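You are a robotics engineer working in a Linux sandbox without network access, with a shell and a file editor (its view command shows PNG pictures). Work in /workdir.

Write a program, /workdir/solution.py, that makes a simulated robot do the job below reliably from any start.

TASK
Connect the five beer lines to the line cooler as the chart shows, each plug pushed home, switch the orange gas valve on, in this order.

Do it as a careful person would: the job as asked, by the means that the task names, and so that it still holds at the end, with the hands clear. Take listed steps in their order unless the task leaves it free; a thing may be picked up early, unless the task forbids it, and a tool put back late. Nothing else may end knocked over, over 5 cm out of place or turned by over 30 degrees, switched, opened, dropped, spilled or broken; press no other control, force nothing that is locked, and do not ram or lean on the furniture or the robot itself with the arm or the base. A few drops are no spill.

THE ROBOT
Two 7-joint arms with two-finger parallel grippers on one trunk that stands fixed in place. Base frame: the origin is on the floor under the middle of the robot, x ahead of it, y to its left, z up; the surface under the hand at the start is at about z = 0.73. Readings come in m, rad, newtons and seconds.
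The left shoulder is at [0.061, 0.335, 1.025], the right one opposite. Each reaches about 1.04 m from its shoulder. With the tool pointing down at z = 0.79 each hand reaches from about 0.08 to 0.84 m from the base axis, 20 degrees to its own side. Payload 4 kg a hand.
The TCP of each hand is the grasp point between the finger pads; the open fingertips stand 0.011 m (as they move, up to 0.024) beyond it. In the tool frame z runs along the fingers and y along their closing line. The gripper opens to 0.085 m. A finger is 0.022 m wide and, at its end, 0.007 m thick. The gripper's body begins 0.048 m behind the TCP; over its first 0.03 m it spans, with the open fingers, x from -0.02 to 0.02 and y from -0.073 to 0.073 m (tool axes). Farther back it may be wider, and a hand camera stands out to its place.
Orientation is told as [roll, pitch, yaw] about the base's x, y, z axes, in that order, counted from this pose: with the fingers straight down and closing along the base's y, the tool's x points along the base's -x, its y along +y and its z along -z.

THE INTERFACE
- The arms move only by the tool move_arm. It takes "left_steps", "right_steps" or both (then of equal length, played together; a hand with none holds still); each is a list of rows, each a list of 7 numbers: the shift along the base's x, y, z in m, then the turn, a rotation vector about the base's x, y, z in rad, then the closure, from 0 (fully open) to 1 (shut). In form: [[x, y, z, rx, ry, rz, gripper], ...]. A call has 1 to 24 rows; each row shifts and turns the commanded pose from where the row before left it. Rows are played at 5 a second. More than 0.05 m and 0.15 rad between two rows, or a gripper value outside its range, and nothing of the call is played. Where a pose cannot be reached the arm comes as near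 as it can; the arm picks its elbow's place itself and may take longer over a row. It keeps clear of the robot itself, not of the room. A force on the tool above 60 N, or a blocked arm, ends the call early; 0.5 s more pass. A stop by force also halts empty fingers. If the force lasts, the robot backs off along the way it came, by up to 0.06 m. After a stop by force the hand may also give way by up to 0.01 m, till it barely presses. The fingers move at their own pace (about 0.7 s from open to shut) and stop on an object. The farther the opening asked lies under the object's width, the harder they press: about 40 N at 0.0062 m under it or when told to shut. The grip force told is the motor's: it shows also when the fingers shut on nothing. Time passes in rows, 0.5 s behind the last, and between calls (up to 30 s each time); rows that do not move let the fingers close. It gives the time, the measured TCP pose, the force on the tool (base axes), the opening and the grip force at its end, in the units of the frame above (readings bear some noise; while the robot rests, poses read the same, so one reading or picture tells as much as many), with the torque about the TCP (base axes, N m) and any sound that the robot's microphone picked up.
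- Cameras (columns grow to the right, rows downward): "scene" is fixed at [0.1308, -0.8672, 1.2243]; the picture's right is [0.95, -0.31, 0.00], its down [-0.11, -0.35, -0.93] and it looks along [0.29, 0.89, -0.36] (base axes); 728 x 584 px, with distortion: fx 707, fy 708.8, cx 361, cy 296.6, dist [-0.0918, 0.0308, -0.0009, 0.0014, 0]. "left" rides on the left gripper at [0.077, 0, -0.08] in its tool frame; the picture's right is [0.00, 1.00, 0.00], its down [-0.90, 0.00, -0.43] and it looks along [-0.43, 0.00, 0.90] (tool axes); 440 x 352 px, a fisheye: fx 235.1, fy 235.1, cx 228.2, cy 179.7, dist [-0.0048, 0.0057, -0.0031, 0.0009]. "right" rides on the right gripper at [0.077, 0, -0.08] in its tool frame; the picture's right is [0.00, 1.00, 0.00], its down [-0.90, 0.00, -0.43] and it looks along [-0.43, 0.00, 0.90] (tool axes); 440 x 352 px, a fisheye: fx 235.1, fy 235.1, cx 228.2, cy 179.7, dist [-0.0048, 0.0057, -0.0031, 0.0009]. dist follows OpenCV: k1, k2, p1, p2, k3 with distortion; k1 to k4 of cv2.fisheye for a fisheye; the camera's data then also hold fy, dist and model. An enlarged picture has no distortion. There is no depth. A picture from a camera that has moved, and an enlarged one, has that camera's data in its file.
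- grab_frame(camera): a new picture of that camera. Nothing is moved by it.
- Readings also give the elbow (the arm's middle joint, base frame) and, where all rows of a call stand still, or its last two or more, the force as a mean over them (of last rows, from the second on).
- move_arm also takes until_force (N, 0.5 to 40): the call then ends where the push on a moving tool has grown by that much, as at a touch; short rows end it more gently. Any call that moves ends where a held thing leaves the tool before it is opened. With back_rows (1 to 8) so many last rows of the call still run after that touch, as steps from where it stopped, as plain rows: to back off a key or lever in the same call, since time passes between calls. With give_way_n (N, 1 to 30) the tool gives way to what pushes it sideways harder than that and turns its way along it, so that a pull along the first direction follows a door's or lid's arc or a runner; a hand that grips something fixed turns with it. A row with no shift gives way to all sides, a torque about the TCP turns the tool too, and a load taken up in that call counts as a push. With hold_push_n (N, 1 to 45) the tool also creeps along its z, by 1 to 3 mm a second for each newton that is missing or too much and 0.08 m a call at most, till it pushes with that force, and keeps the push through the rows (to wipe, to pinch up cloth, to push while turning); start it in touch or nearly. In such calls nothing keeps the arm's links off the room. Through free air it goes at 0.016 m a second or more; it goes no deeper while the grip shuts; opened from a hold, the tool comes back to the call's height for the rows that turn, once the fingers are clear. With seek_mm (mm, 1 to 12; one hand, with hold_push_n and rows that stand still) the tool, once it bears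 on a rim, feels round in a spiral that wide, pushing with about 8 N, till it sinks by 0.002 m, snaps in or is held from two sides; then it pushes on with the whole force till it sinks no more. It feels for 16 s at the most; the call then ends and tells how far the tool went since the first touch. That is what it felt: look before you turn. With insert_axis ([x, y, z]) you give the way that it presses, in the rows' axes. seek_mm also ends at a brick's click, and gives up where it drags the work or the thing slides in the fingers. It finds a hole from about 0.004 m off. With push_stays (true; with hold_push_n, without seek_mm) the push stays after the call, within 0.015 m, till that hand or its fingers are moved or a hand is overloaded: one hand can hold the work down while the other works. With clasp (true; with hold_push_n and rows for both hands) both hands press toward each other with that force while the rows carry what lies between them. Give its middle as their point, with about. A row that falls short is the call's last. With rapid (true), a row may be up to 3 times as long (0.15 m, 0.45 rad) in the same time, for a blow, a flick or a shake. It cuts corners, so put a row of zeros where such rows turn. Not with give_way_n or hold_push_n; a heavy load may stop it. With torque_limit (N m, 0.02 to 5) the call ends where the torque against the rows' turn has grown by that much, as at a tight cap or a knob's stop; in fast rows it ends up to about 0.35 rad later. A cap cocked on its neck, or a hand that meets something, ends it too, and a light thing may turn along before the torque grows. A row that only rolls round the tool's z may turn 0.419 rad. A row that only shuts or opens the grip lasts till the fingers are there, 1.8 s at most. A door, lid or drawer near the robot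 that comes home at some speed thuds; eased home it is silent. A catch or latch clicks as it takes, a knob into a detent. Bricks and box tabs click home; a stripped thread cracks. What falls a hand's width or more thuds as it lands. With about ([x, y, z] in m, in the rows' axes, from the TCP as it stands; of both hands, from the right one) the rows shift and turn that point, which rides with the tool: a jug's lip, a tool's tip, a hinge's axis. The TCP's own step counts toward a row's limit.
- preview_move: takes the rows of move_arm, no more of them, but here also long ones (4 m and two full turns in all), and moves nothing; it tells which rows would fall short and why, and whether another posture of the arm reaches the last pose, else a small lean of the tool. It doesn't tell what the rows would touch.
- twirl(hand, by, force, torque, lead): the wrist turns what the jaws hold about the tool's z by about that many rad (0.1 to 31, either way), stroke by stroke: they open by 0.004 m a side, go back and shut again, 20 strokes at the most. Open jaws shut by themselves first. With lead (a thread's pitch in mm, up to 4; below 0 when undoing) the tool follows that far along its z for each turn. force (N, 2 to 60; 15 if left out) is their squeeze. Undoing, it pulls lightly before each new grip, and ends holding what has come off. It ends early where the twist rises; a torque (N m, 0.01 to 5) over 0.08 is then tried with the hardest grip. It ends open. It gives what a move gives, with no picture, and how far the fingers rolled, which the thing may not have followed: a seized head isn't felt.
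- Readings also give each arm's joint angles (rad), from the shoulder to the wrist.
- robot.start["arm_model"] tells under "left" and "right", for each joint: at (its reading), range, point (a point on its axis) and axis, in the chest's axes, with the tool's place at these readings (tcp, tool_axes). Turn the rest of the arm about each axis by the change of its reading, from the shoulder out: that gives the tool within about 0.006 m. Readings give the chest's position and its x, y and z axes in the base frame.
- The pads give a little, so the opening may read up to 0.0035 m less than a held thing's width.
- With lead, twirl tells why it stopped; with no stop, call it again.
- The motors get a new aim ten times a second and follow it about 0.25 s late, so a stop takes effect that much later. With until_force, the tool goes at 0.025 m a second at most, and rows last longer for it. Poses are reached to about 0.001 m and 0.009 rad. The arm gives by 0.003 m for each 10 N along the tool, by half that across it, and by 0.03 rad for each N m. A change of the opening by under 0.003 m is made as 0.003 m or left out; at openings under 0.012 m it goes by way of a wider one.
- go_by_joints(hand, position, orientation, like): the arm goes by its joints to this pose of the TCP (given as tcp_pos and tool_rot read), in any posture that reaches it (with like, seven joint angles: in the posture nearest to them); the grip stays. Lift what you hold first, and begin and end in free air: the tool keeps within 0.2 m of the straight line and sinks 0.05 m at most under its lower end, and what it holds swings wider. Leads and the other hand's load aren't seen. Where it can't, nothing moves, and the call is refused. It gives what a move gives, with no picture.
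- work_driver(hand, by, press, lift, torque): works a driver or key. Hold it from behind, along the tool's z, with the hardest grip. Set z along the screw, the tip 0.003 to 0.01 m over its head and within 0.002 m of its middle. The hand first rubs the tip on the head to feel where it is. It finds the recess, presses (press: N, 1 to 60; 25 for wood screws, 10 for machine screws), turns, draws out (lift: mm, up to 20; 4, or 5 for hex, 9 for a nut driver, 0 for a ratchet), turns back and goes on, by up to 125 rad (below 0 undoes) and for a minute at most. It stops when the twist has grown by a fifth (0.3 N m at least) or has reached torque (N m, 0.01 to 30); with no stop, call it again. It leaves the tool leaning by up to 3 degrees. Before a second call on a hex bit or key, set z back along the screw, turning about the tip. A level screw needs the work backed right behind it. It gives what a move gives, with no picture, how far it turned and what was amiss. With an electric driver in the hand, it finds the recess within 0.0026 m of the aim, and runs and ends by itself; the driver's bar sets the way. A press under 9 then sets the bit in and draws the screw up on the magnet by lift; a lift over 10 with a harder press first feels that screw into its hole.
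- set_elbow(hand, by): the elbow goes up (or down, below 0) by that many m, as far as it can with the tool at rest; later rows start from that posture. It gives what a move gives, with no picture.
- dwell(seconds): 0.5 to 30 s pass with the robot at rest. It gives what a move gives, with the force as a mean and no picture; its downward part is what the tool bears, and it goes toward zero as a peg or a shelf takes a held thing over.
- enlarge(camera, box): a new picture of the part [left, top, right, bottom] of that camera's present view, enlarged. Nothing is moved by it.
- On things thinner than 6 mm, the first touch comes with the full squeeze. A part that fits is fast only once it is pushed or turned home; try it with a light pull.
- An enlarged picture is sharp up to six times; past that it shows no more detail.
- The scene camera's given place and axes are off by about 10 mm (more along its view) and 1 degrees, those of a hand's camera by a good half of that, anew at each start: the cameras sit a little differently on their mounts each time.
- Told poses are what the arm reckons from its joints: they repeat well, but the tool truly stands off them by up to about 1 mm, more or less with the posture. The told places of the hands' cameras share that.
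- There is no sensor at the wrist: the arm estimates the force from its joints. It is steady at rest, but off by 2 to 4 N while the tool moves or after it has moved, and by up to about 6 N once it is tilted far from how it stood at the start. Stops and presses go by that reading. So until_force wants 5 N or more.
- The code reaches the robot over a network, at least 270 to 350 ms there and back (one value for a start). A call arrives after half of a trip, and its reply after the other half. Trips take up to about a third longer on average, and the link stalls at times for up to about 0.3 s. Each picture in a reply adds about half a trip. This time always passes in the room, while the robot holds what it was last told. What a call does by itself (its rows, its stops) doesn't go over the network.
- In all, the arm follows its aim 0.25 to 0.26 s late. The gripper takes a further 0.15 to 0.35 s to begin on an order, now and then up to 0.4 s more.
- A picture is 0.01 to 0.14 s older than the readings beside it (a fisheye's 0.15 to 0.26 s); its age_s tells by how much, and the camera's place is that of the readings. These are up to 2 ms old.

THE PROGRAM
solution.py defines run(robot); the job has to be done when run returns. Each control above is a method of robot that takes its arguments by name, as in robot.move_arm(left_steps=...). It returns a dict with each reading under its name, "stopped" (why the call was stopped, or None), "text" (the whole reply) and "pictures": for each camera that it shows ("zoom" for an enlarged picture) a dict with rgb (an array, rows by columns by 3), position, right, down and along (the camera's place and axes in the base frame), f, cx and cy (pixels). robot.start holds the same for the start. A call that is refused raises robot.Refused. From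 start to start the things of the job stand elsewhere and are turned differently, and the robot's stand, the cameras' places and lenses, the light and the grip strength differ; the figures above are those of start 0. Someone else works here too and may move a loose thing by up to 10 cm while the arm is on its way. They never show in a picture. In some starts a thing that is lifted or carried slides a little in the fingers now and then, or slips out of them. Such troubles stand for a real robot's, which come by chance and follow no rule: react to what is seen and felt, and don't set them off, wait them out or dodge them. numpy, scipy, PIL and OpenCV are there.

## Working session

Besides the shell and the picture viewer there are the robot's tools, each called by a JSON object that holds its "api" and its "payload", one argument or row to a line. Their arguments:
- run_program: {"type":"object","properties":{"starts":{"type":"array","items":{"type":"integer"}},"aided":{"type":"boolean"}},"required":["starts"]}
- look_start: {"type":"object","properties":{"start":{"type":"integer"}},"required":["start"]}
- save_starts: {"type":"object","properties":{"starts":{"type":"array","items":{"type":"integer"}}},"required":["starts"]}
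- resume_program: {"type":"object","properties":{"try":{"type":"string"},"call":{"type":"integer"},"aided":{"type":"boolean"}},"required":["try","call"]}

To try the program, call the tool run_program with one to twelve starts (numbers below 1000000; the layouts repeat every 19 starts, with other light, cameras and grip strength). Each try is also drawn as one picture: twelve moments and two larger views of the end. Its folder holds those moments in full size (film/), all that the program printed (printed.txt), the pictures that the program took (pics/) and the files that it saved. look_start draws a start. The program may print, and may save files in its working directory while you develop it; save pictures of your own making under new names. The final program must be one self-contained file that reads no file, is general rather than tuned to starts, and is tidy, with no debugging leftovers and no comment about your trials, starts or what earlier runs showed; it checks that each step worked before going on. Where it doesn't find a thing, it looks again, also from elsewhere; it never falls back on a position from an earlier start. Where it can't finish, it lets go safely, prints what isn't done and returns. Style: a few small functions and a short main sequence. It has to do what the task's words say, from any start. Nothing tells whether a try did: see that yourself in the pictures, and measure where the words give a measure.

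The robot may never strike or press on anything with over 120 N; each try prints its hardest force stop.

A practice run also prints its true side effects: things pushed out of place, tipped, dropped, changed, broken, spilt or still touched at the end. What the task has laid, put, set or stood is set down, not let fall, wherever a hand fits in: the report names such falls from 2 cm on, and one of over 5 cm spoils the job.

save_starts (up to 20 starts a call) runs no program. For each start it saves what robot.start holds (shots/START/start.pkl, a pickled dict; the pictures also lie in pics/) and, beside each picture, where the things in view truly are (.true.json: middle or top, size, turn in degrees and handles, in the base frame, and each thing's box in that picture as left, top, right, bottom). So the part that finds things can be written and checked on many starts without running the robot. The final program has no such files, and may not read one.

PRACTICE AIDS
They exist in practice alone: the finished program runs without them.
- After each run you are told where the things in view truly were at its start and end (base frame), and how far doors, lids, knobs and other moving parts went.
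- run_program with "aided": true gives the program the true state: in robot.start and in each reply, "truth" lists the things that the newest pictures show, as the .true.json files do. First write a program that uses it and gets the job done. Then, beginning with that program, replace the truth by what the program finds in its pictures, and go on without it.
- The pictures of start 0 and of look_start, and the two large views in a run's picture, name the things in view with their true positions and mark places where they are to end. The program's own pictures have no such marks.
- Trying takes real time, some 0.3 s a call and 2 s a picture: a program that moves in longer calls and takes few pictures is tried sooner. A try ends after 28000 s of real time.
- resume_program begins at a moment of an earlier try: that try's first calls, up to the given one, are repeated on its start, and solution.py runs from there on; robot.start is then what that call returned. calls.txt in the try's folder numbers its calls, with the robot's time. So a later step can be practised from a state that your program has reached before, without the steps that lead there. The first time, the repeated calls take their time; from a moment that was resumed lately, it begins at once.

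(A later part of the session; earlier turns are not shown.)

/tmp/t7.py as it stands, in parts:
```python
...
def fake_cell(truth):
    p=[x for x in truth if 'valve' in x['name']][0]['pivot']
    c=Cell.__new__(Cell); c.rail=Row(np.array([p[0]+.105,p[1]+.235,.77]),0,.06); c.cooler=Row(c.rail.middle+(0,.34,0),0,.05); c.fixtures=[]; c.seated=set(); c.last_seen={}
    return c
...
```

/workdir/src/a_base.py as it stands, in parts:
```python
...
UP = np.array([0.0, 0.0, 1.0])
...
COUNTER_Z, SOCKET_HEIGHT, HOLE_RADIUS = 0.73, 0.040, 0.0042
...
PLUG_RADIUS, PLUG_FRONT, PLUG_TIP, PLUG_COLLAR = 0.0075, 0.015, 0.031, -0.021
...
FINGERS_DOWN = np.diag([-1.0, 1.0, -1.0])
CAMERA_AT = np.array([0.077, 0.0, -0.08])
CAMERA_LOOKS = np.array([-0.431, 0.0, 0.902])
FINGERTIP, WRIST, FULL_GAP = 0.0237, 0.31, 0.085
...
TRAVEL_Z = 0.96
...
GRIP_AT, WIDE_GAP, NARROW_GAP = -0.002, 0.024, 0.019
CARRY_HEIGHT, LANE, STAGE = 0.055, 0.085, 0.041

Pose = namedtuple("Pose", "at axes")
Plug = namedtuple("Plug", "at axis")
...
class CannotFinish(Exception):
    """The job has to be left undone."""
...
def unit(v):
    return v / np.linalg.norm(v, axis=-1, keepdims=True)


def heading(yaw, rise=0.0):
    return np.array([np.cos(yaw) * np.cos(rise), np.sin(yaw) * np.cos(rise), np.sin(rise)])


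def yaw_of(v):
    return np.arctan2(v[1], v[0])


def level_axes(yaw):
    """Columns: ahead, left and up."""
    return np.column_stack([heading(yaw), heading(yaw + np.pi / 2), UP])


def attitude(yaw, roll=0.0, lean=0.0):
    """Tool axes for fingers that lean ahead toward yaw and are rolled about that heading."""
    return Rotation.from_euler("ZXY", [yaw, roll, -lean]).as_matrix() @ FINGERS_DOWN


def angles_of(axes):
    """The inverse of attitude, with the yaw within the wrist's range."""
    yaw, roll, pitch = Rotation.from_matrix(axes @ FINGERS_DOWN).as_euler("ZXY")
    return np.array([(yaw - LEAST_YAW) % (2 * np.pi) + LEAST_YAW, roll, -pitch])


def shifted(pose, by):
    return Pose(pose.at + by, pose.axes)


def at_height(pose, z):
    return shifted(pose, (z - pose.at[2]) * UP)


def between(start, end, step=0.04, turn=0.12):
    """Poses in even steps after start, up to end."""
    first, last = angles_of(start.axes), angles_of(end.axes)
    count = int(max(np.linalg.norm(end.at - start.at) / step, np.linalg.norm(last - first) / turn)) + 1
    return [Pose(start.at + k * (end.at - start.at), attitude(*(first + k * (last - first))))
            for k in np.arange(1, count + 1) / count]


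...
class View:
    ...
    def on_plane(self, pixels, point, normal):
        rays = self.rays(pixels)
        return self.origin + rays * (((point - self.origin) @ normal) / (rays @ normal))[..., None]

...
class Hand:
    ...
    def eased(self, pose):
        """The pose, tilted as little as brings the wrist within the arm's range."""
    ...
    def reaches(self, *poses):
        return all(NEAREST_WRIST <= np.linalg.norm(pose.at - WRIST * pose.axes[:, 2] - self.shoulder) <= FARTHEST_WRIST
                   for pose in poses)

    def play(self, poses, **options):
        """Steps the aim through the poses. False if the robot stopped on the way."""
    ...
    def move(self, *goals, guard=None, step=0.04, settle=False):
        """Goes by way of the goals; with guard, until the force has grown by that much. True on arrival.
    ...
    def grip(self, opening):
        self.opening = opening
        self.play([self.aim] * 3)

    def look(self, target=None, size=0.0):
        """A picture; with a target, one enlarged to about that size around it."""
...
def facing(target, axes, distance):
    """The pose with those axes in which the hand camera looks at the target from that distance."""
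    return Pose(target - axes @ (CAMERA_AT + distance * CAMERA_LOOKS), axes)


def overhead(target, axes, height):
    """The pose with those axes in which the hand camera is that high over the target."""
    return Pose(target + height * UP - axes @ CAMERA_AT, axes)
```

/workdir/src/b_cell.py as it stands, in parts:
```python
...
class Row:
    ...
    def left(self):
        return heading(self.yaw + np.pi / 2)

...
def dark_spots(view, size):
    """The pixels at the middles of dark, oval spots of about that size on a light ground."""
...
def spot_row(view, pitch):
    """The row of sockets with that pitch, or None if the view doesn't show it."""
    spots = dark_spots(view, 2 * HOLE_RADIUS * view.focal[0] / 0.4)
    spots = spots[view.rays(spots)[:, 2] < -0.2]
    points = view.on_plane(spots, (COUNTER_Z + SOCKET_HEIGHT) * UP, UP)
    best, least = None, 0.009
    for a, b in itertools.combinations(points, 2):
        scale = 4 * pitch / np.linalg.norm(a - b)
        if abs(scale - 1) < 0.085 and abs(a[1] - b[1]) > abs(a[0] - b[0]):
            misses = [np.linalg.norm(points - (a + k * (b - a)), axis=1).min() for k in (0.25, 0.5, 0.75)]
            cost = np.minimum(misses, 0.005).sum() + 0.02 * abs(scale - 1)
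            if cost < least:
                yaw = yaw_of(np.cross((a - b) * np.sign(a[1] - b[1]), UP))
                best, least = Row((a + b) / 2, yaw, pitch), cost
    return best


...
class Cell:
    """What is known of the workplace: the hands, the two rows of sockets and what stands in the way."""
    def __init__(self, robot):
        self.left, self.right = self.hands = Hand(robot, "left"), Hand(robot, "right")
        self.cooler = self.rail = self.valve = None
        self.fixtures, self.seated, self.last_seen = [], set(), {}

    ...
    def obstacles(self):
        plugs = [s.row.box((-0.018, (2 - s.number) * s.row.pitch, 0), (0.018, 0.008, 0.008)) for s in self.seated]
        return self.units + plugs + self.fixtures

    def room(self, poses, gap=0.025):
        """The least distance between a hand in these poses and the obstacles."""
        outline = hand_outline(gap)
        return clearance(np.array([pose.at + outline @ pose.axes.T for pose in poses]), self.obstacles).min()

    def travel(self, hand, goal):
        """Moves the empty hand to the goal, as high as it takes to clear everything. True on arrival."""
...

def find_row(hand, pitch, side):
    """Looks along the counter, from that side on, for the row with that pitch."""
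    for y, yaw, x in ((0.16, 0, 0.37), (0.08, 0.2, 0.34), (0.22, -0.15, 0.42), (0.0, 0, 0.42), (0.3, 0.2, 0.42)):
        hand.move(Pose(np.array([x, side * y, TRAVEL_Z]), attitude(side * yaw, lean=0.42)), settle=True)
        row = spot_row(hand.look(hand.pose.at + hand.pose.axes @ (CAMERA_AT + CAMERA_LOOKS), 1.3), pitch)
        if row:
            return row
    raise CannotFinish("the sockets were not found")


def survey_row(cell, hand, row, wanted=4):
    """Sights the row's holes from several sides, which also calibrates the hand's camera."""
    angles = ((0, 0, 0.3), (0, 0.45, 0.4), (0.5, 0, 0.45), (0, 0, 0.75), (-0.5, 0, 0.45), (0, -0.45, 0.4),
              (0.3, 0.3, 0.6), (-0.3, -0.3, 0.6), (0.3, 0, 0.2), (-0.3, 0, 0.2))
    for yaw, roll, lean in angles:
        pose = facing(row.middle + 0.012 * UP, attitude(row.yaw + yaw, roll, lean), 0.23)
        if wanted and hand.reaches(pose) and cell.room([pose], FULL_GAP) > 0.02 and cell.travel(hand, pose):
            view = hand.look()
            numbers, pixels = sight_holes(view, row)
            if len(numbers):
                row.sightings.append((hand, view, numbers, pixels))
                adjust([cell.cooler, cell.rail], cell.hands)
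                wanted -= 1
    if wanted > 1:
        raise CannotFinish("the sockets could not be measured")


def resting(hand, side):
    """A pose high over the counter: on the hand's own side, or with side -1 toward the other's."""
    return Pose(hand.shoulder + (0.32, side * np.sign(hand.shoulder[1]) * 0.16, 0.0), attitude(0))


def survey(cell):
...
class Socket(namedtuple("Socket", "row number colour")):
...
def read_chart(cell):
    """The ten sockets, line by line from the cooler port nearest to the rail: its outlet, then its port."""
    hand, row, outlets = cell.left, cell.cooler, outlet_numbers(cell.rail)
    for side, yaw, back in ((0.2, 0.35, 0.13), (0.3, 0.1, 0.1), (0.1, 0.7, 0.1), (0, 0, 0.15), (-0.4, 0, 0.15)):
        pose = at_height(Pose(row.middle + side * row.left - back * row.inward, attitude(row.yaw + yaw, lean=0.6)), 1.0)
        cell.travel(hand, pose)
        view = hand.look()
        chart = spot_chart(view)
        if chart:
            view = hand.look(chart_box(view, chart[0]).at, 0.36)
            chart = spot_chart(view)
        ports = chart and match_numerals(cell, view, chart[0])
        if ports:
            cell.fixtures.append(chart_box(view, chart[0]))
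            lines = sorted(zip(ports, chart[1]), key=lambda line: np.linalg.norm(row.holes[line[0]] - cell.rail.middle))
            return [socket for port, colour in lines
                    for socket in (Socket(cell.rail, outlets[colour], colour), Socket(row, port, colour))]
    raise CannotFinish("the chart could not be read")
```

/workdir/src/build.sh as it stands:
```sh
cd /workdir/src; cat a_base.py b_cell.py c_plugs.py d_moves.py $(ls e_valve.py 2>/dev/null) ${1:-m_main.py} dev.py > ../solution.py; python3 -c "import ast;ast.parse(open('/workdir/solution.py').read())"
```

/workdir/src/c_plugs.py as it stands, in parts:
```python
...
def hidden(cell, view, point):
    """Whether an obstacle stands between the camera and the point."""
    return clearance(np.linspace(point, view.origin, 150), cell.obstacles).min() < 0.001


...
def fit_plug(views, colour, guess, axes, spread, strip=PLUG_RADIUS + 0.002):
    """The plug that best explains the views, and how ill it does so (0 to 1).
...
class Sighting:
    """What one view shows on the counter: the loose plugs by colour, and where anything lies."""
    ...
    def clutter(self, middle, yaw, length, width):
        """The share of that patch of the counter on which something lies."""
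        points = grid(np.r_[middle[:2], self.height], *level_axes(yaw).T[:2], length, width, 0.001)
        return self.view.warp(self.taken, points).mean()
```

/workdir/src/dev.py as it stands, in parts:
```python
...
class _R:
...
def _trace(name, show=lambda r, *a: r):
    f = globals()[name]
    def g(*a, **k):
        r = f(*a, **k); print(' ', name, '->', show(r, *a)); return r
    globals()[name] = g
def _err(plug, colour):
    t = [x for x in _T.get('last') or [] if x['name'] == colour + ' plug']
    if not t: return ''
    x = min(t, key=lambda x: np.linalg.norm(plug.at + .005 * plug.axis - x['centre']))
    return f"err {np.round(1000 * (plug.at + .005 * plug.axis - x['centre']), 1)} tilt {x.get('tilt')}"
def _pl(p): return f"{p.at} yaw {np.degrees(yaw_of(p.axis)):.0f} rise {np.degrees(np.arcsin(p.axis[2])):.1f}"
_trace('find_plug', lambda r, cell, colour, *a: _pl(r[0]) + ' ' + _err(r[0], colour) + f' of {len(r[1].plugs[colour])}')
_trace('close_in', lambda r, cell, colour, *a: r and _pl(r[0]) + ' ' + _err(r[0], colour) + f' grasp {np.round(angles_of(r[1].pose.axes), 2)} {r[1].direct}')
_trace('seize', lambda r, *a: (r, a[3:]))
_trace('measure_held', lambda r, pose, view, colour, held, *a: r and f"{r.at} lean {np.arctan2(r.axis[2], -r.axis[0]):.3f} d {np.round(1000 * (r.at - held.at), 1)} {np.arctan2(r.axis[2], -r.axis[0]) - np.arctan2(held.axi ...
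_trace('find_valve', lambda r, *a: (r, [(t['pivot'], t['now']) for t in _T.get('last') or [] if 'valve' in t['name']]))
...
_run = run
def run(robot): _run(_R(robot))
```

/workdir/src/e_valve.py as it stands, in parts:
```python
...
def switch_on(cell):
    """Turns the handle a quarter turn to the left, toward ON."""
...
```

View /workdir/v/a.png

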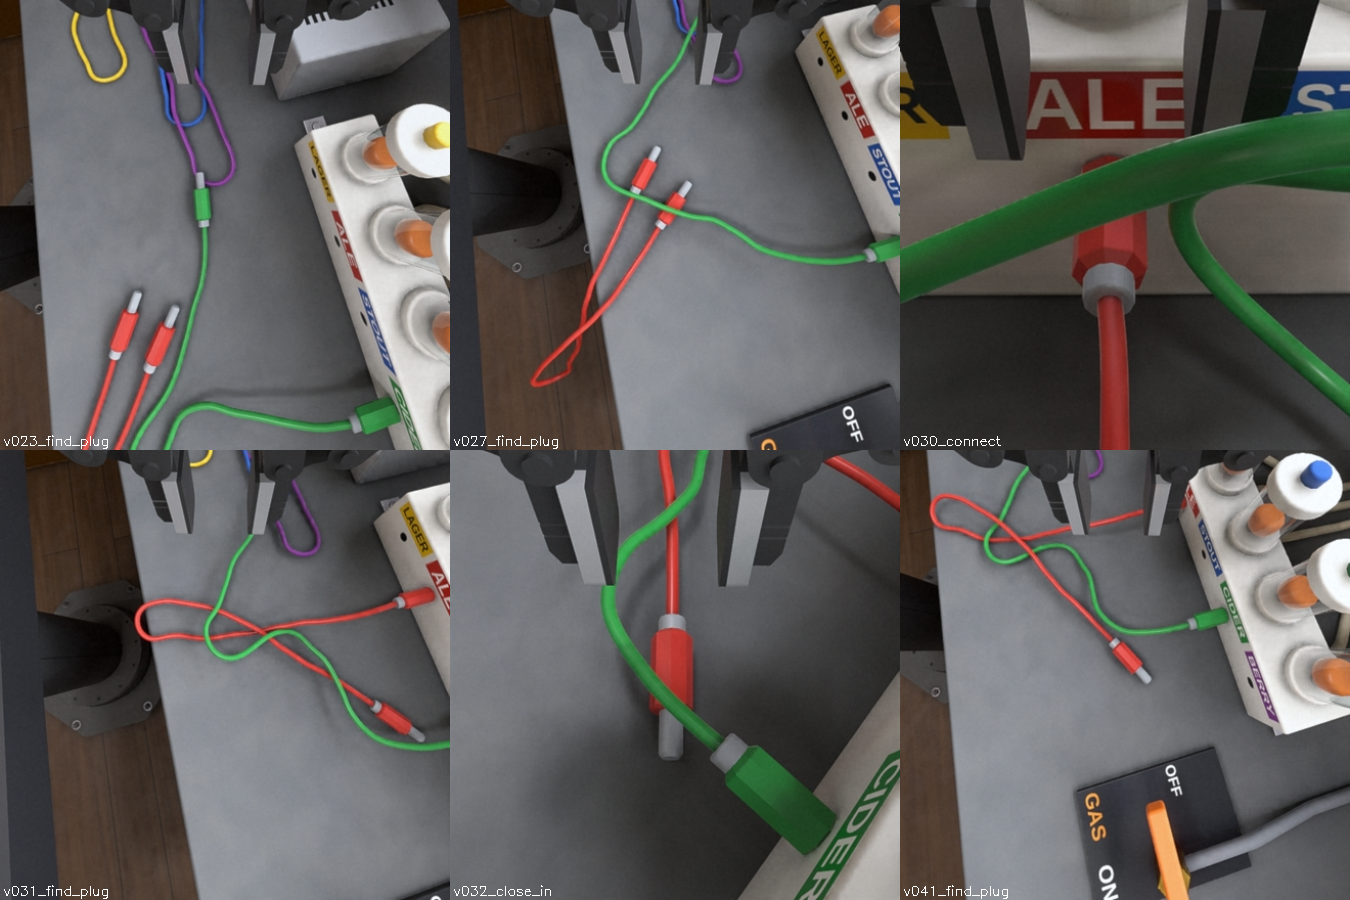

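```bash
cd /workdir/src; python3 - <<'E'
p='b_cell.py'; s=open(p).read()
s=s.replace("spots = dark_spots(view, 2 * HOLE_RADIUS * view.focal[0] / 0.4)","spots = dark_spots(view, 2 * HOLE_RADIUS * view.focal[0] / 0.29)")
old=s[s.index("def find_row"):s.index("def survey_row")]
new='''def find_row(hand, pitch, side):
    """Looks along the counter, from that side on, for the row with that pitch."""
    for y, yaw, x in ((0.18, 0, 0.35), (0.28, 0, 0.38), (0.08, 0, 0.38), (0.2, -0.15, 0.43), (0.36, 0, 0.33), (0, 0, 0.33)):
        hand.move(Pose(np.array([x, side * y, TRAVEL_Z]), attitude(side * yaw, lean=0.42)), settle=True)
        ahead = hand.pose.at + hand.pose.axes @ (CAMERA_AT + CAMERA_LOOKS)
        row = spot_row(hand.look(ahead, 2.0), pitch) or spot_row(hand.look(), pitch)
        if row:
            return row
    raise CannotFinish("the sockets were not found")


'''
s=s.replace(old,new)
old=s[s.index("            lines = sorted(zip(ports"):s.index('    raise CannotFinish("the chart could not be read")')]
new='''            return {colour: (Socket(cell.rail, outlets[colour], colour), Socket(row, port, colour))
                    for colour, port in zip(chart[1], ports)}
'''
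s=s.replace(old,new)
s=s.replace('"""The ten sockets, line by line from the cooler port nearest to the rail: its outlet, then its port."""','"""For each colour, its two sockets: the fob outlet and the cooler port."""')
s=s.replace("self.fixtures, self.seated, self.last_seen = [], set(), {}","self.fixtures, self.filled, self.last_seen = [], set(), {}").replace("for s in self.seated]","for s in self.filled]")
open(p,'w').write(s)

p='a_base.py'; s=open(p).read()
old=s[s.index("def attitude"):s.index("def angles_of")]
new='''def attitude(yaw, roll=0.0, lean=0.0, flipped=False):
    """Tool axes for fingers that lean ahead toward yaw and are rolled about that heading.

    The camera is behind the fingers, or ahead of them when flipped.
    """
    axes = Rotation.from_euler("ZXY", [yaw, roll, -lean]).as_matrix() @ FINGERS_DOWN
    return axes * (-1, -1, 1) if flipped else axes


'''
s=s.replace(old,new)
open(p,'w').write(s)
E
cat > d_moves.py <<'E'


# ---------------------------------------------------------------- holding a plug

Grasp = namedtuple("Grasp", "pose cost direct")


def hover(pose, height=0.075):
    return shifted(pose, -height * pose.axes[:, 2])


def in_hand(pose, held):
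    """Where a plug that is given in tool axes is when the hand has that pose."""
    return Plug(pose.at + pose.axes @ held.at, pose.axes @ held.axis)


def as_held(pose, plug):
    """The plug in tool axes, once the fingers have closed on it in that pose."""
    return Plug((plug.at - pose.at) @ pose.axes * (1, 0, 1), unit(plug.axis @ pose.axes * (1, 0, 1)))


def holding(held, plug, roll):
    """The hand's pose that brings the held plug to the place of that level one."""
    axes = attitude(yaw_of(plug.axis), roll, np.arcsin(held.axis[2]), flipped=held.axis[0] > 0)
    return Pose(plug.at - axes @ held.at, axes)


def grasp_pose(cell, plug, flipped, roll, lean):
    """The pose that takes the plug as deep as the counter allows, and how far the fingertips pass its axis."""
    axes = attitude(yaw_of(plug.axis), roll, lean + np.arcsin(plug.axis[2]), flipped)
    middle = plug.at + GRIP_AT * plug.axis
    corner = np.abs(axes[2, :2]) @ (0.011, NARROW_GAP / 2 + 0.007)
    bite = min(0.005, (middle[2] - cell.counter - 0.0005 - corner) / -axes[2, 2])
    return Pose(middle - (FINGERTIP - bite) * axes[:, 2], axes), bite


def feasible(cell, pose, margin=0.003):
    way = [pose, hover(pose, 0.035), hover(pose)]
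    return -0.8 < angles_of(pose.axes)[0] < 3.8 and cell.left.reaches(*way) and cell.room(way, WIDE_GAP) > margin


def choose_roll(cell, socket, held):
    """The least roll about the plug with which the arm gets from before the socket to beyond home; or None."""
    for roll in sorted(np.linspace(-0.6, 0.6, 13), key=abs):
        staged, home, beyond = (holding(held, socket.plug(short), roll) for short in (STAGE + 0.004, 0, -0.03))
        if cell.left.reaches(staged, beyond) and cell.room([home], 2 * PLUG_RADIUS) > 0.001:
            return roll
    return None


def plan_grasp(cell, socket, plug):
    """The best way to take the plug, or None. Only a direct one holds it so that it can go into the socket."""
    options = []
    for flipped, roll, lean in itertools.product((False, True), np.linspace(-0.54, 0.54, 13),
                                                 (-0.35, -0.18, 0, 0.18, 0.28, 0.35, 0.43)):
        pose, bite = grasp_pose(cell, plug, flipped, roll, lean)
        direct = abs(roll) < 0.1 and lean > 0.25
        if bite > -0.002:
            options.append(Grasp(pose, 2 - 100 * bite, False))
            options += [Grasp(pose, abs(roll) + abs(lean - 0.35) + 0.3 * flipped, True)] * int(direct)
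    for grasp in sorted(options, key=lambda option: option.cost):
        if feasible(cell, grasp.pose):
            if not grasp.direct or choose_roll(cell, socket, as_held(grasp.pose, plug)) is not None:
                return grasp
    return None


# ---------------------------------------------------------------- taking a plug from the counter

def landings(cell, sighting, plug, pose):
    """Ways to bring the fingers down beside the plug, best first: a cost, a shift along it and an opening."""
    yaw, found = yaw_of(plug.axis), []
    for shift, gap in itertools.product((0, 0.012, 0.024, 0.036, -0.012, -0.024, -0.036), (WIDE_GAP, NARROW_GAP)):
        prints = [plug.at + (shift - 0.003) * heading(yaw) + side * (gap / 2 + 0.0035) * heading(yaw + np.pi / 2)
                  for side in (1, -1)]
        cost = sum(sighting.clutter(middle, yaw, 0.024, 0.008) for middle in prints)
        upright = abs(pose.axes[2, 1]) < 0.05
        if (upright or gap == NARROW_GAP) and (not shift or feasible(cell, shifted(pose, shift * heading(yaw)))):
            found.append((cost + 2.5 * abs(shift) + 0.01 * (shift < 0) + 0.02 * (gap == NARROW_GAP), shift, gap))
    return sorted(found)


def on_counter(cell, back, side):
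    """The place that far in front of the cooler's ports and to their left."""
    return cell.cooler.middle - back * cell.cooler.inward + side * cell.cooler.left - SOCKET_HEIGHT * UP


def look_down(cell, place):
    """Brings the left hand's camera high over the place."""
    poses = [cell.left.eased(overhead(place, attitude(cell.cooler.yaw + yaw, lean=-0.15), height))
             for height in (0.3, 0.38) for yaw in (1.3, 2.4, 0.3)]
    cell.travel(cell.left, next((pose for pose in poses if cell.room([pose]) > 0.015), resting(cell.left, -1)))


def find_plug(cell, socket):
    """Looks down on the counter, first where the line was last seen, for its plug that is easiest to take."""
    hand, colour = cell.left, socket.colour
    places = [on_counter(cell, back, side)
              for back, side in itertools.product((0.13, 0.04, 0.22), (-0.25, -0.05, 0.15, -0.43, 0.3))]
    if colour in cell.last_seen:
        places.sort(key=lambda place: np.linalg.norm(place - cell.last_seen[colour]))
        places.insert(0, cell.last_seen[colour])
    for place in places:
        look_down(cell, place)
        sighting = Sighting(cell, hand.look(place, 0.36))
        if not sighting.plugs[colour]:
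            sighting = Sighting(cell, hand.look())
        options = [(grasp.cost + 2 * landings(cell, sighting, plug, grasp.pose)[0][0], number)
                   for number, plug in enumerate(sighting.plugs[colour]) if (grasp := plan_grasp(cell, socket, plug))]
        if options:
            return sighting.plugs[colour][min(options)[1]], sighting
    raise CannotFinish(f"no loose {colour} plug was found within reach")


def close_in(cell, socket, plug, view):
    """Hovers over the plug and measures it from two views. Gives it, its grasp and the last sighting, or None."""
    hand, colour = cell.left, socket.colour
    for _ in range(3):
        grasp = plan_grasp(cell, socket, plug)
        if not grasp or not cell.travel(hand, hover(grasp.pose)):
            return None
        sighting = Sighting(cell, hand.look(plug.at, 0.15))
        if not sighting.plugs[colour]:
            return None
        seen = min(sighting.plugs[colour], key=lambda other: np.linalg.norm(other.at - plug.at))
        plug, misfit = fit_plug([view, sighting.view], colour, plug, level_axes(yaw_of(plug.axis)),
                                (0.003, 0.002, 0.001, 0, 0.03, 0.05))
        print('MISFIT2', round(misfit, 3))
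        if misfit < 0.13 and plug.at[2] > cell.counter + PLUG_RADIUS - 0.002:
            plug = Plug(np.maximum(plug.at, (-1, -1, cell.counter + PLUG_RADIUS)), plug.axis)
            grasp = plan_grasp(cell, socket, plug)
            return grasp and (plug, grasp, sighting)
        plug, view = seen, sighting.view
    return None


def seize(cell, plug, pose, shift, gap):
    """Comes down with that shift and opening, slides to the pose and closes. True if that holds one plug."""
    hand, landing = cell.left, shifted(pose, shift * heading(yaw_of(plug.axis)))
    hand.opening = gap
    cell.travel(hand, hover(landing, 0.03))
    if not hand.move(landing, guard=7, step=0.004) and hand.pose.at[2] > landing.at[2] + 0.0025:
        return False
    if shift:
        hand.move(at_height(pose, max(pose.at[2], hand.pose.at[2]) + 0.0005), guard=10)
    if np.linalg.norm(hand.pose.at - pose.at) > 0.004:
        return False
    hand.grip(0)
    return 0.012 < hand.gap < 0.0172


def let_go(cell):
    """Opens as wide as there is room for and draws the fingers back."""
    hand = cell.left
    hand.grip(0.04 if cell.room([hand.pose], 0.04) > 0.002 else WIDE_GAP)
    hand.move(hover(hand.aim, 0.05), settle=True)


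def better_place(cell, socket, sighting, plug, pose):
    """The hand's pose that drags the plug, now held in that pose, to where it can be taken directly; or None."""
    options = []
    for reach, bearing in itertools.product((0.04, 0.06, 0.09, 0.13), np.linspace(-1.8, 1.8, 9)):
        way = reach * heading(yaw_of(plug.axis) + bearing)
        laid = Plug(np.r_[(plug.at + way)[:2], cell.counter + PLUG_RADIUS], heading(yaw_of(way + 0.12 * plug.axis)))
        spin = Rotation.from_rotvec((yaw_of(laid.axis) - yaw_of(plug.axis)) * UP).as_matrix()
        cost = reach + 0.3 * sighting.clutter(laid.at, yaw_of(laid.axis), 0.05, 0.04)
        options.append((cost, laid, Pose(laid.at + spin @ (pose.at - plug.at), spin @ pose.axes)))
    fallback = None
    for _, laid, release in sorted(options, key=lambda option: option[0]):
        if (0.03 < (cell.cooler.middle - laid.at) @ cell.cooler.inward < 0.23 and feasible(cell, release)
                and cell.room(between(pose, release)) > 0.001):
            grasps = (plan_grasp(cell, socket, Plug(laid.at + 0.012 * heading(k * np.pi / 2), laid.axis)) for k in range(4))
            if all(grasp and grasp.direct for grasp in grasps):
                return release
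            fallback = release
    return fallback


def take_plug(cell, socket, attempt):
    """Takes a loose plug for the socket. Gives it in the tool's axes, or None if the hand is empty again."""
    hand = cell.left
    hand.opening = WIDE_GAP
    plug, overview = find_plug(cell, socket)
    found = close_in(cell, socket, plug, overview.view)
    if not found:
        return None
    plug, grasp, sighting = found
    ways = landings(cell, sighting, plug, grasp.pose)
    if seize(cell, plug, grasp.pose, *ways[attempt % min(len(ways), 5)][1:]):
        pose = hand.pose
        if grasp.direct:
            return as_held(pose, plug)
        release = better_place(cell, socket, overview, plug, pose)
        if release:
            hand.move(shifted(pose, 0.008 * UP), shifted(release, 0.008 * UP), guard=12)
            hand.move(at_height(hand.aim, release.at[2]), guard=7, step=0.004)
            cell.last_seen[socket.colour] = hand.pose.at + FINGERTIP * hand.pose.axes[:, 2]
    let_go(cell)
    return None


# ---------------------------------------------------------------- connecting a plug

def measure_held(pose, view, colour, held):
    """The held plug as the view shows it, for it may have slipped; None if it isn't there."""
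    plug, misfit = fit_plug([view], colour, in_hand(pose, held), pose.axes, (0.002, 0.001, 0.002, 0, 0.05, 0), 0.005)
    print('MISFIT', round(misfit, 3))
    return Plug((plug.at - pose.at) @ pose.axes, plug.axis @ pose.axes) if misfit < 0.15 else None


def carry(cell, socket, held, roll):
    """Brings the held plug, low and along the front of the units, before the socket. True on arrival."""
    hand, inward = cell.left, socket.row.inward
    height = cell.counter + CARRY_HEIGHT
    start = in_hand(hand.pose, held).at
    lifted = shifted(hand.aim, (height - start[2]) * UP)
    back = min(0.0, (socket.hole - start) @ inward - LANE) * inward
    turned = holding(held, Plug(np.r_[(start + back)[:2], height], inward), 0)
    before = holding(held, Plug(np.r_[(socket.hole - LANE * inward)[:2], height], inward), roll)
    staged = holding(held, socket.plug(STAGE), roll)
    return hand.move(lifted, shifted(lifted, back), turned, before, staged, guard=12, settle=True)


def lay_down(cell):
    hand = cell.left
    if hand.gap > 0.008:
        hand.move(shifted(hand.aim, -0.05 * cell.cooler.inward), guard=12)
        hand.move(at_height(hand.aim, cell.counter + 0.027), guard=7)
    let_go(cell)


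def see_hole(view, socket):
    """Where the view shows the socket's hole; its surveyed place if it is hidden."""
    spots = dark_spots(view, 2 * HOLE_RADIUS * view.focal[0] / np.linalg.norm(socket.hole - view.origin))
    seen = [point for point in view.on_plane(spots, socket.hole, socket.row.inward)
            if np.linalg.norm(point - socket.hole) < 0.003]
    return seen[0] if seen else socket.hole


def enter(hand, home, inward):
    """Puts the plug's tip into the hole, feeling for it if need be. True if it is in."""
    hand.move(shifted(home, -0.019 * inward), guard=7)
    hand.move(shifted(home, -0.009 * inward), guard=7, step=0.002)
    if (home.at - hand.pose.at) @ inward > 0.012:
        print('RIM', np.round(1000 * (hand.pose.at - home.at), 1))
        hand.play([hand.aim] * 2, hold_push_n=9, seek_mm=5, insert_axis=inward.tolist())
    return (home.at - hand.pose.at) @ inward < 0.012


def push_home(hand, inward, rest):
    """Pushes harder step by step, giving way sideways, until the plug snaps in; then eases off. True if it did."""
    for _ in range(9):
        force = hand.force - rest
        if "snap" in hand.reply["text"]:
            break
        if not hand.play([shifted(hand.aim, 0.004 * inward + 0.0005 * (force - (force @ inward) * inward))]):
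            break
    snapped = "snap" in hand.reply["text"]
    print('PUSHED', hand.force - rest, force, snapped)
    hand.play([hand.pose] * 2)
    return snapped


def plug_in(cell, socket, held):
    """Carries the held plug to the socket, pushes it in and lets go. True if it snapped home."""
    hand, inward = cell.left, socket.row.inward
    roll = choose_roll(cell, socket, held)
    if roll is not None and carry(cell, socket, held, roll):
        view, rest = hand.look(socket.plug(STAGE - 0.008).at, 0.09), hand.force
        held = measure_held(hand.pose, view, socket.colour, held)
        hole = see_hole(view, socket)
        print('HOLE', np.round(1000 * (hole - socket.hole), 1))
        if held and enter(hand, shifted(holding(held, socket.plug(), roll), hole - socket.hole), inward):
            snapped = push_home(hand, inward, rest)
            print('END', np.round(1000 * (in_hand(hand.pose, held).at - socket.plug().at), 1))
            let_go(cell)
            cell.filled.add(socket)
            return snapped
    lay_down(cell)
    return False


def shortfall(view, socket):
    """How far short of home the view shows the socket's plug; None if it shows no plug there."""
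    plug, misfit = fit_plug([view], socket.colour, socket.plug(), level_axes(socket.row.yaw),
                            (0.004, 0.001, 0.0002, 0, 0.01, 0.01), 0.005)
    print('HOME', socket.colour, np.round(1000 * (plug.at - socket.plug().at), 1), round(misfit, 3))
    return (socket.plug().at - plug.at) @ socket.row.inward if misfit < 0.2 else None


def sight_socket(cell, socket):
    """The shortfall of the socket's plug, from the first of several sides that shows it."""
    for yaw, lean in ((0, 0.15), (0.7, 0.15), (-0.6, 0.3), (0, 0.6)):
        pose = cell.left.eased(facing(socket.plug().at, attitude(socket.row.yaw + yaw, lean=lean), 0.21))
        if cell.room([pose], cell.left.opening) > 0.005 and cell.travel(cell.left, pose):
            short = shortfall(cell.left.look(socket.plug().at, 0.09), socket)
            if short is not None:
                return short
    return None


def push_again(cell, socket, short):
    """Takes hold of the plug that sits that far short of home and pushes it on. True if it snapped home."""
    hand, plug = cell.left, socket.plug(short)
    cell.filled.discard(socket)
    held = as_held(grasp_pose(cell, plug, False, 0, 0.5)[0], plug)
    roll, snapped = choose_roll(cell, socket, held), False
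    if roll is not None:
        if seize(cell, plug, holding(held, plug, roll), 0, WIDE_GAP):
            snapped = push_home(hand, socket.row.inward, hand.force)
        let_go(cell)
    cell.filled.add(socket)
    return snapped


def connect(cell, socket):
    """Gets a plug of the socket's colour home in it, whatever it holds at first."""
    for attempt in range(8):
        short = sight_socket(cell, socket) if socket in cell.filled else None
        if short is None:
            cell.filled.discard(socket)
            held = take_plug(cell, socket, attempt)
            if held and plug_in(cell, socket, held):
                return
        elif short < HOME_WITHIN or push_again(cell, socket, short):
            return
    raise CannotFinish(f"the {socket.colour} line could not be connected")


def connect_lines(cell, lines):
    """Connects first the lines whose plugs lie where the connected lines will come to hang."""
    for side in (0.15, -0.25):
        look_down(cell, on_counter(cell, 0.14, side))
        Sighting(cell, cell.left.look())
    slack, waiting = on_counter(cell, 0.2, -0.24), list(lines)
    while waiting:
        colour = min(waiting, key=lambda name: np.linalg.norm(cell.last_seen.get(name, slack + 1) - slack))
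        waiting.remove(colour)
        for socket in lines[colour]:
            print('=== SOCKET', socket.colour, socket.hole)
            connect(cell, socket)


def check_lines(cell, lines):
    """Looks at every socket, and mends what is amiss, until all ten plugs are seen to be home."""
    sockets = sorted(itertools.chain(*lines.values()), key=lambda socket: -socket.hole[1])
    for _ in range(3):
        amiss = [socket for socket in sockets if (short := sight_socket(cell, socket)) is None or short > HOME_WITHIN]
        if not amiss:
            return
        for socket in amiss:
            print('=== AMISS', socket.colour, socket.hole)
            connect(cell, socket)
    raise CannotFinish("not every plug stays home")
E
cat > m_main.py <<'E'


def run(robot):
    cell = Cell(robot)
    try:
        survey(cell)
        lines = read_chart(cell)
        connect_lines(cell, lines)
        check_lines(cell, lines)
        switch_on(cell)
        print('SUCCESS')
    except CannotFinish as e:
        print('FAILED', e)
    for hand in cell.hands:
        cell.travel(hand, resting(hand, 1))
E
python3 - <<'E'
p='/workdir/src/a_base.py'; s=open(p).read()
s=s.replace("CARRY_HEIGHT, LANE, STAGE = 0.055, 0.085, 0.041","CARRY_HEIGHT, LANE, STAGE, HOME_WITHIN = 0.055, 0.085, 0.041, 0.0018")
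open(p,'w').write(s)
p='/workdir/src/dev.py'; s=open(p).read()
s=s.replace("""_trace('find_plug', lambda r, cell, colour, *a: _pl(r[0]) + ' ' + _err(r[0], colour) + f' of {len(r[1].plugs[colour])}')""","""_trace('find_plug', lambda r, cell, s, *a: _pl(r[0]) + ' ' + _err(r[0], s.colour) + f' of {len(r[1].plugs[s.colour])}')""")
s=s.replace("""lambda r, cell, colour, *a: r and _pl(r[0]) + ' ' + _err(r[0], colour)""","""lambda r, cell, s, *a: r and _pl(r[0]) + ' ' + _err(r[0], s.colour)""")
s=s.replace("np.arctan2(r.axis[2], -r.axis[0])","np.arcsin(r.axis[2])").replace("np.arctan2(held.axis[2], -held.axis[0])","np.arcsin(held.axis[2])")
s=s.replace("def run(robot): _run(_R(robot))","""import builtins as _b
_LOG = []
def print(*a):
    _LOG.append(' '.join(str(x) for x in a))
def run(robot):
    try: _run(_R(robot))
    finally:
        open('log.txt', 'w').write('\\n'.join(_LOG) + '\\n')
        _b.print('\\n'.join([l[:150] for l in _LOG if l.startswith(('FAILED', 'SUCCESS', 'REFUSED', '=== AMISS', 'Not done'))]))
        _b.print('takes', sum(l.startswith('  find_plug') for l in _LOG), 'rims', sum(l.startswith('RIM') for l in _LOG), 'heard', [h for l in _LOG for h in _re.findall(r'heard: ([a-z, ]+)', l) if h.strip() != 'snap'])
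""")
open(p,'w').write(s)
p='/workdir/t7.py'; s=open(p).read(); s=s.replace("c.seated=set()","c.filled=set()"); open(p,'w').write(s)
E
sh build.sh
```

```text
(no output)
```

{"api": "run_program", "payload": {
  "starts": [0,8],
  "aided": true
}}

```text
start 0: the program ran to its end; ended at 284 s after 131 calls; force stops 0; side effects: none; picture: runs/011_start0/film.png
truly, at the start (base frame, m): yellow line middle [0.392, 0.254, 0.733]; yellow plug middle [0.349, 0.398, 0.737], turned -154.0 degrees; yellow plug middle [0.382, 0.412, 0.737], turned 28.0 degrees; red line middle [0.312, -0.253, 0.728]; red plug middle [0.38, -0.111, 0.737], turned -34.0 degrees; red plug middle [0.41, -0.131, 0.737], turned -33.0 degrees; blue line middle [0.494, 0.179, 0.734]; blue plug middle [0.509, 0.333, 0.737], turned 166.0 degrees; blue plug middle [0.543, 0.33, 0.737], turned 163.0 degrees; green line middle [0.463, -0.182, 0.733]; green plug middle [0.469, -0.024, 0.739], turned 115.0 degrees; green plug middle [0.511, -0.031, 0.737], turned -4.0 degrees; purple line middle [0.474, 0.11, 0.735]; purple plug middle [0.427, 0.265, 0.737], turned -166.0 degrees; purple plug middle [0.46, 0.262, 0.738], turned -59.0 degrees; orange gas valve middle [0.472, -0.361, 0.784], turned to 0.0 degrees (shut 0.0, open 90.0)
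truly, at the end (base frame, m): yellow line middle [0.392, 0.254, 0.733]; yellow plug middle [0.349, 0.398, 0.737], turned -154.0 degrees; yellow plug middle [0.382, 0.412, 0.737], turned 28.0 degrees; red line middle [0.473, -0.052, 0.754]; red plug middle [0.566, 0.14, 0.77], turned -88.0 degrees; red plug middle [0.567, -0.09, 0.77], turned -90.0 degrees; blue line middle [0.494, 0.179, 0.734]; blue plug middle [0.509, 0.333, 0.738], turned 166.0 degrees; blue plug middle [0.543, 0.33, 0.738], turned 165.0 degrees; green line middle [0.385, -0.162, 0.738]; green plug middle [0.463, -0.015, 0.739], turned 27.0 degrees; green plug middle [0.566, -0.21, 0.77], turned -83.0 degrees; purple line middle [0.474, 0.111, 0.735]; purple plug middle [0.427, 0.265, 0.738], turned -166.0 degrees; purple plug middle [0.46, 0.263, 0.738], turned -65.0 degrees; orange gas valve middle [0.472, -0.361, 0.784], turned to 0.0 degrees (shut 0.0, open 90.0)
truly, parts that move: orange gas valve turns from 0 (shut) to 90 (open) degrees: 0 at the start, 0 to 0 on the way, 0 at the end
FAILED the green line could not be connected
takes 11 rims 0 heard []

start 8: the program ran to its end; ended at 684 s after 280 calls; force stops 0; side effects: none; picture: runs/011_start8/film.png
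truly, at the start (base frame, m): yellow line middle [0.328, 0.184, 0.735]; yellow plug middle [0.296, 0.337, 0.738], turned -44.0 degrees; yellow plug middle [0.315, 0.34, 0.742], turned 1.0 degrees; red line middle [0.273, -0.17, 0.733]; red plug middle [0.242, -0.016, 0.737], turned 20.0 degrees; red plug middle [0.278, -0.012, 0.737], turned -177.0 degrees; blue line middle [0.428, 0.349, 0.733]; blue plug middle [0.472, 0.494, 0.737], turned 163.0 degrees; blue plug middle [0.507, 0.486, 0.737], turned -11.0 degrees; green line middle [0.384, -0.129, 0.733]; green plug middle [0.363, -0.004, 0.737], turned -178.0 degrees; green plug middle [0.398, -0.001, 0.737], turned 9.0 degrees; purple line middle [0.333, 0.329, 0.733]; purple plug middle [0.376, 0.481, 0.737], turned 150.0 degrees; purple plug middle [0.409, 0.467, 0.737], turned -18.0 degrees; orange gas valve middle [0.372, -0.261, 0.784], turned to 0.0 degrees (shut 0.0, open 90.0)
truly, at the end (base frame, m): yellow line middle [0.361, 0.24, 0.758]; yellow plug middle [0.467, 0.07, 0.77], turned 78.0 degrees; yellow plug middle [0.466, 0.34, 0.769], turned -84.0 degrees; red line middle [0.335, 0.126, 0.755]; red plug middle [0.467, 0.01, 0.77], turned 13.0 degrees; red plug middle [0.467, 0.24, 0.77], turned 80.0 degrees; blue line middle [0.346, 0.145, 0.744]; blue plug middle [0.467, -0.05, 0.77], turned 88.0 degrees; blue plug middle [0.37, 0.405, 0.738], turned -23.0 degrees; green line middle [0.348, 0.024, 0.748]; green plug middle [0.467, 0.19, 0.77], turned 27.0 degrees; green plug middle [0.467, -0.11, 0.77], turned -86.0 degrees; purple line middle [0.394, 0.055, 0.763]; purple plug middle [0.467, -0.17, 0.77], turned 88.0 degrees; purple plug middle [0.467, 0.29, 0.77], turned -89.0 degrees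; orange gas valve middle [0.372, -0.261, 0.784], turned to 0.0 degrees (shut 0.0, open 90.0)
truly, parts that move: orange gas valve turns from 0 (shut) to 90 (open) degrees: 0 at the start, 0 to 0 on the way, 0 at the end
FAILED the blue line could not be connected
takes 18 rims 1 heard []
```

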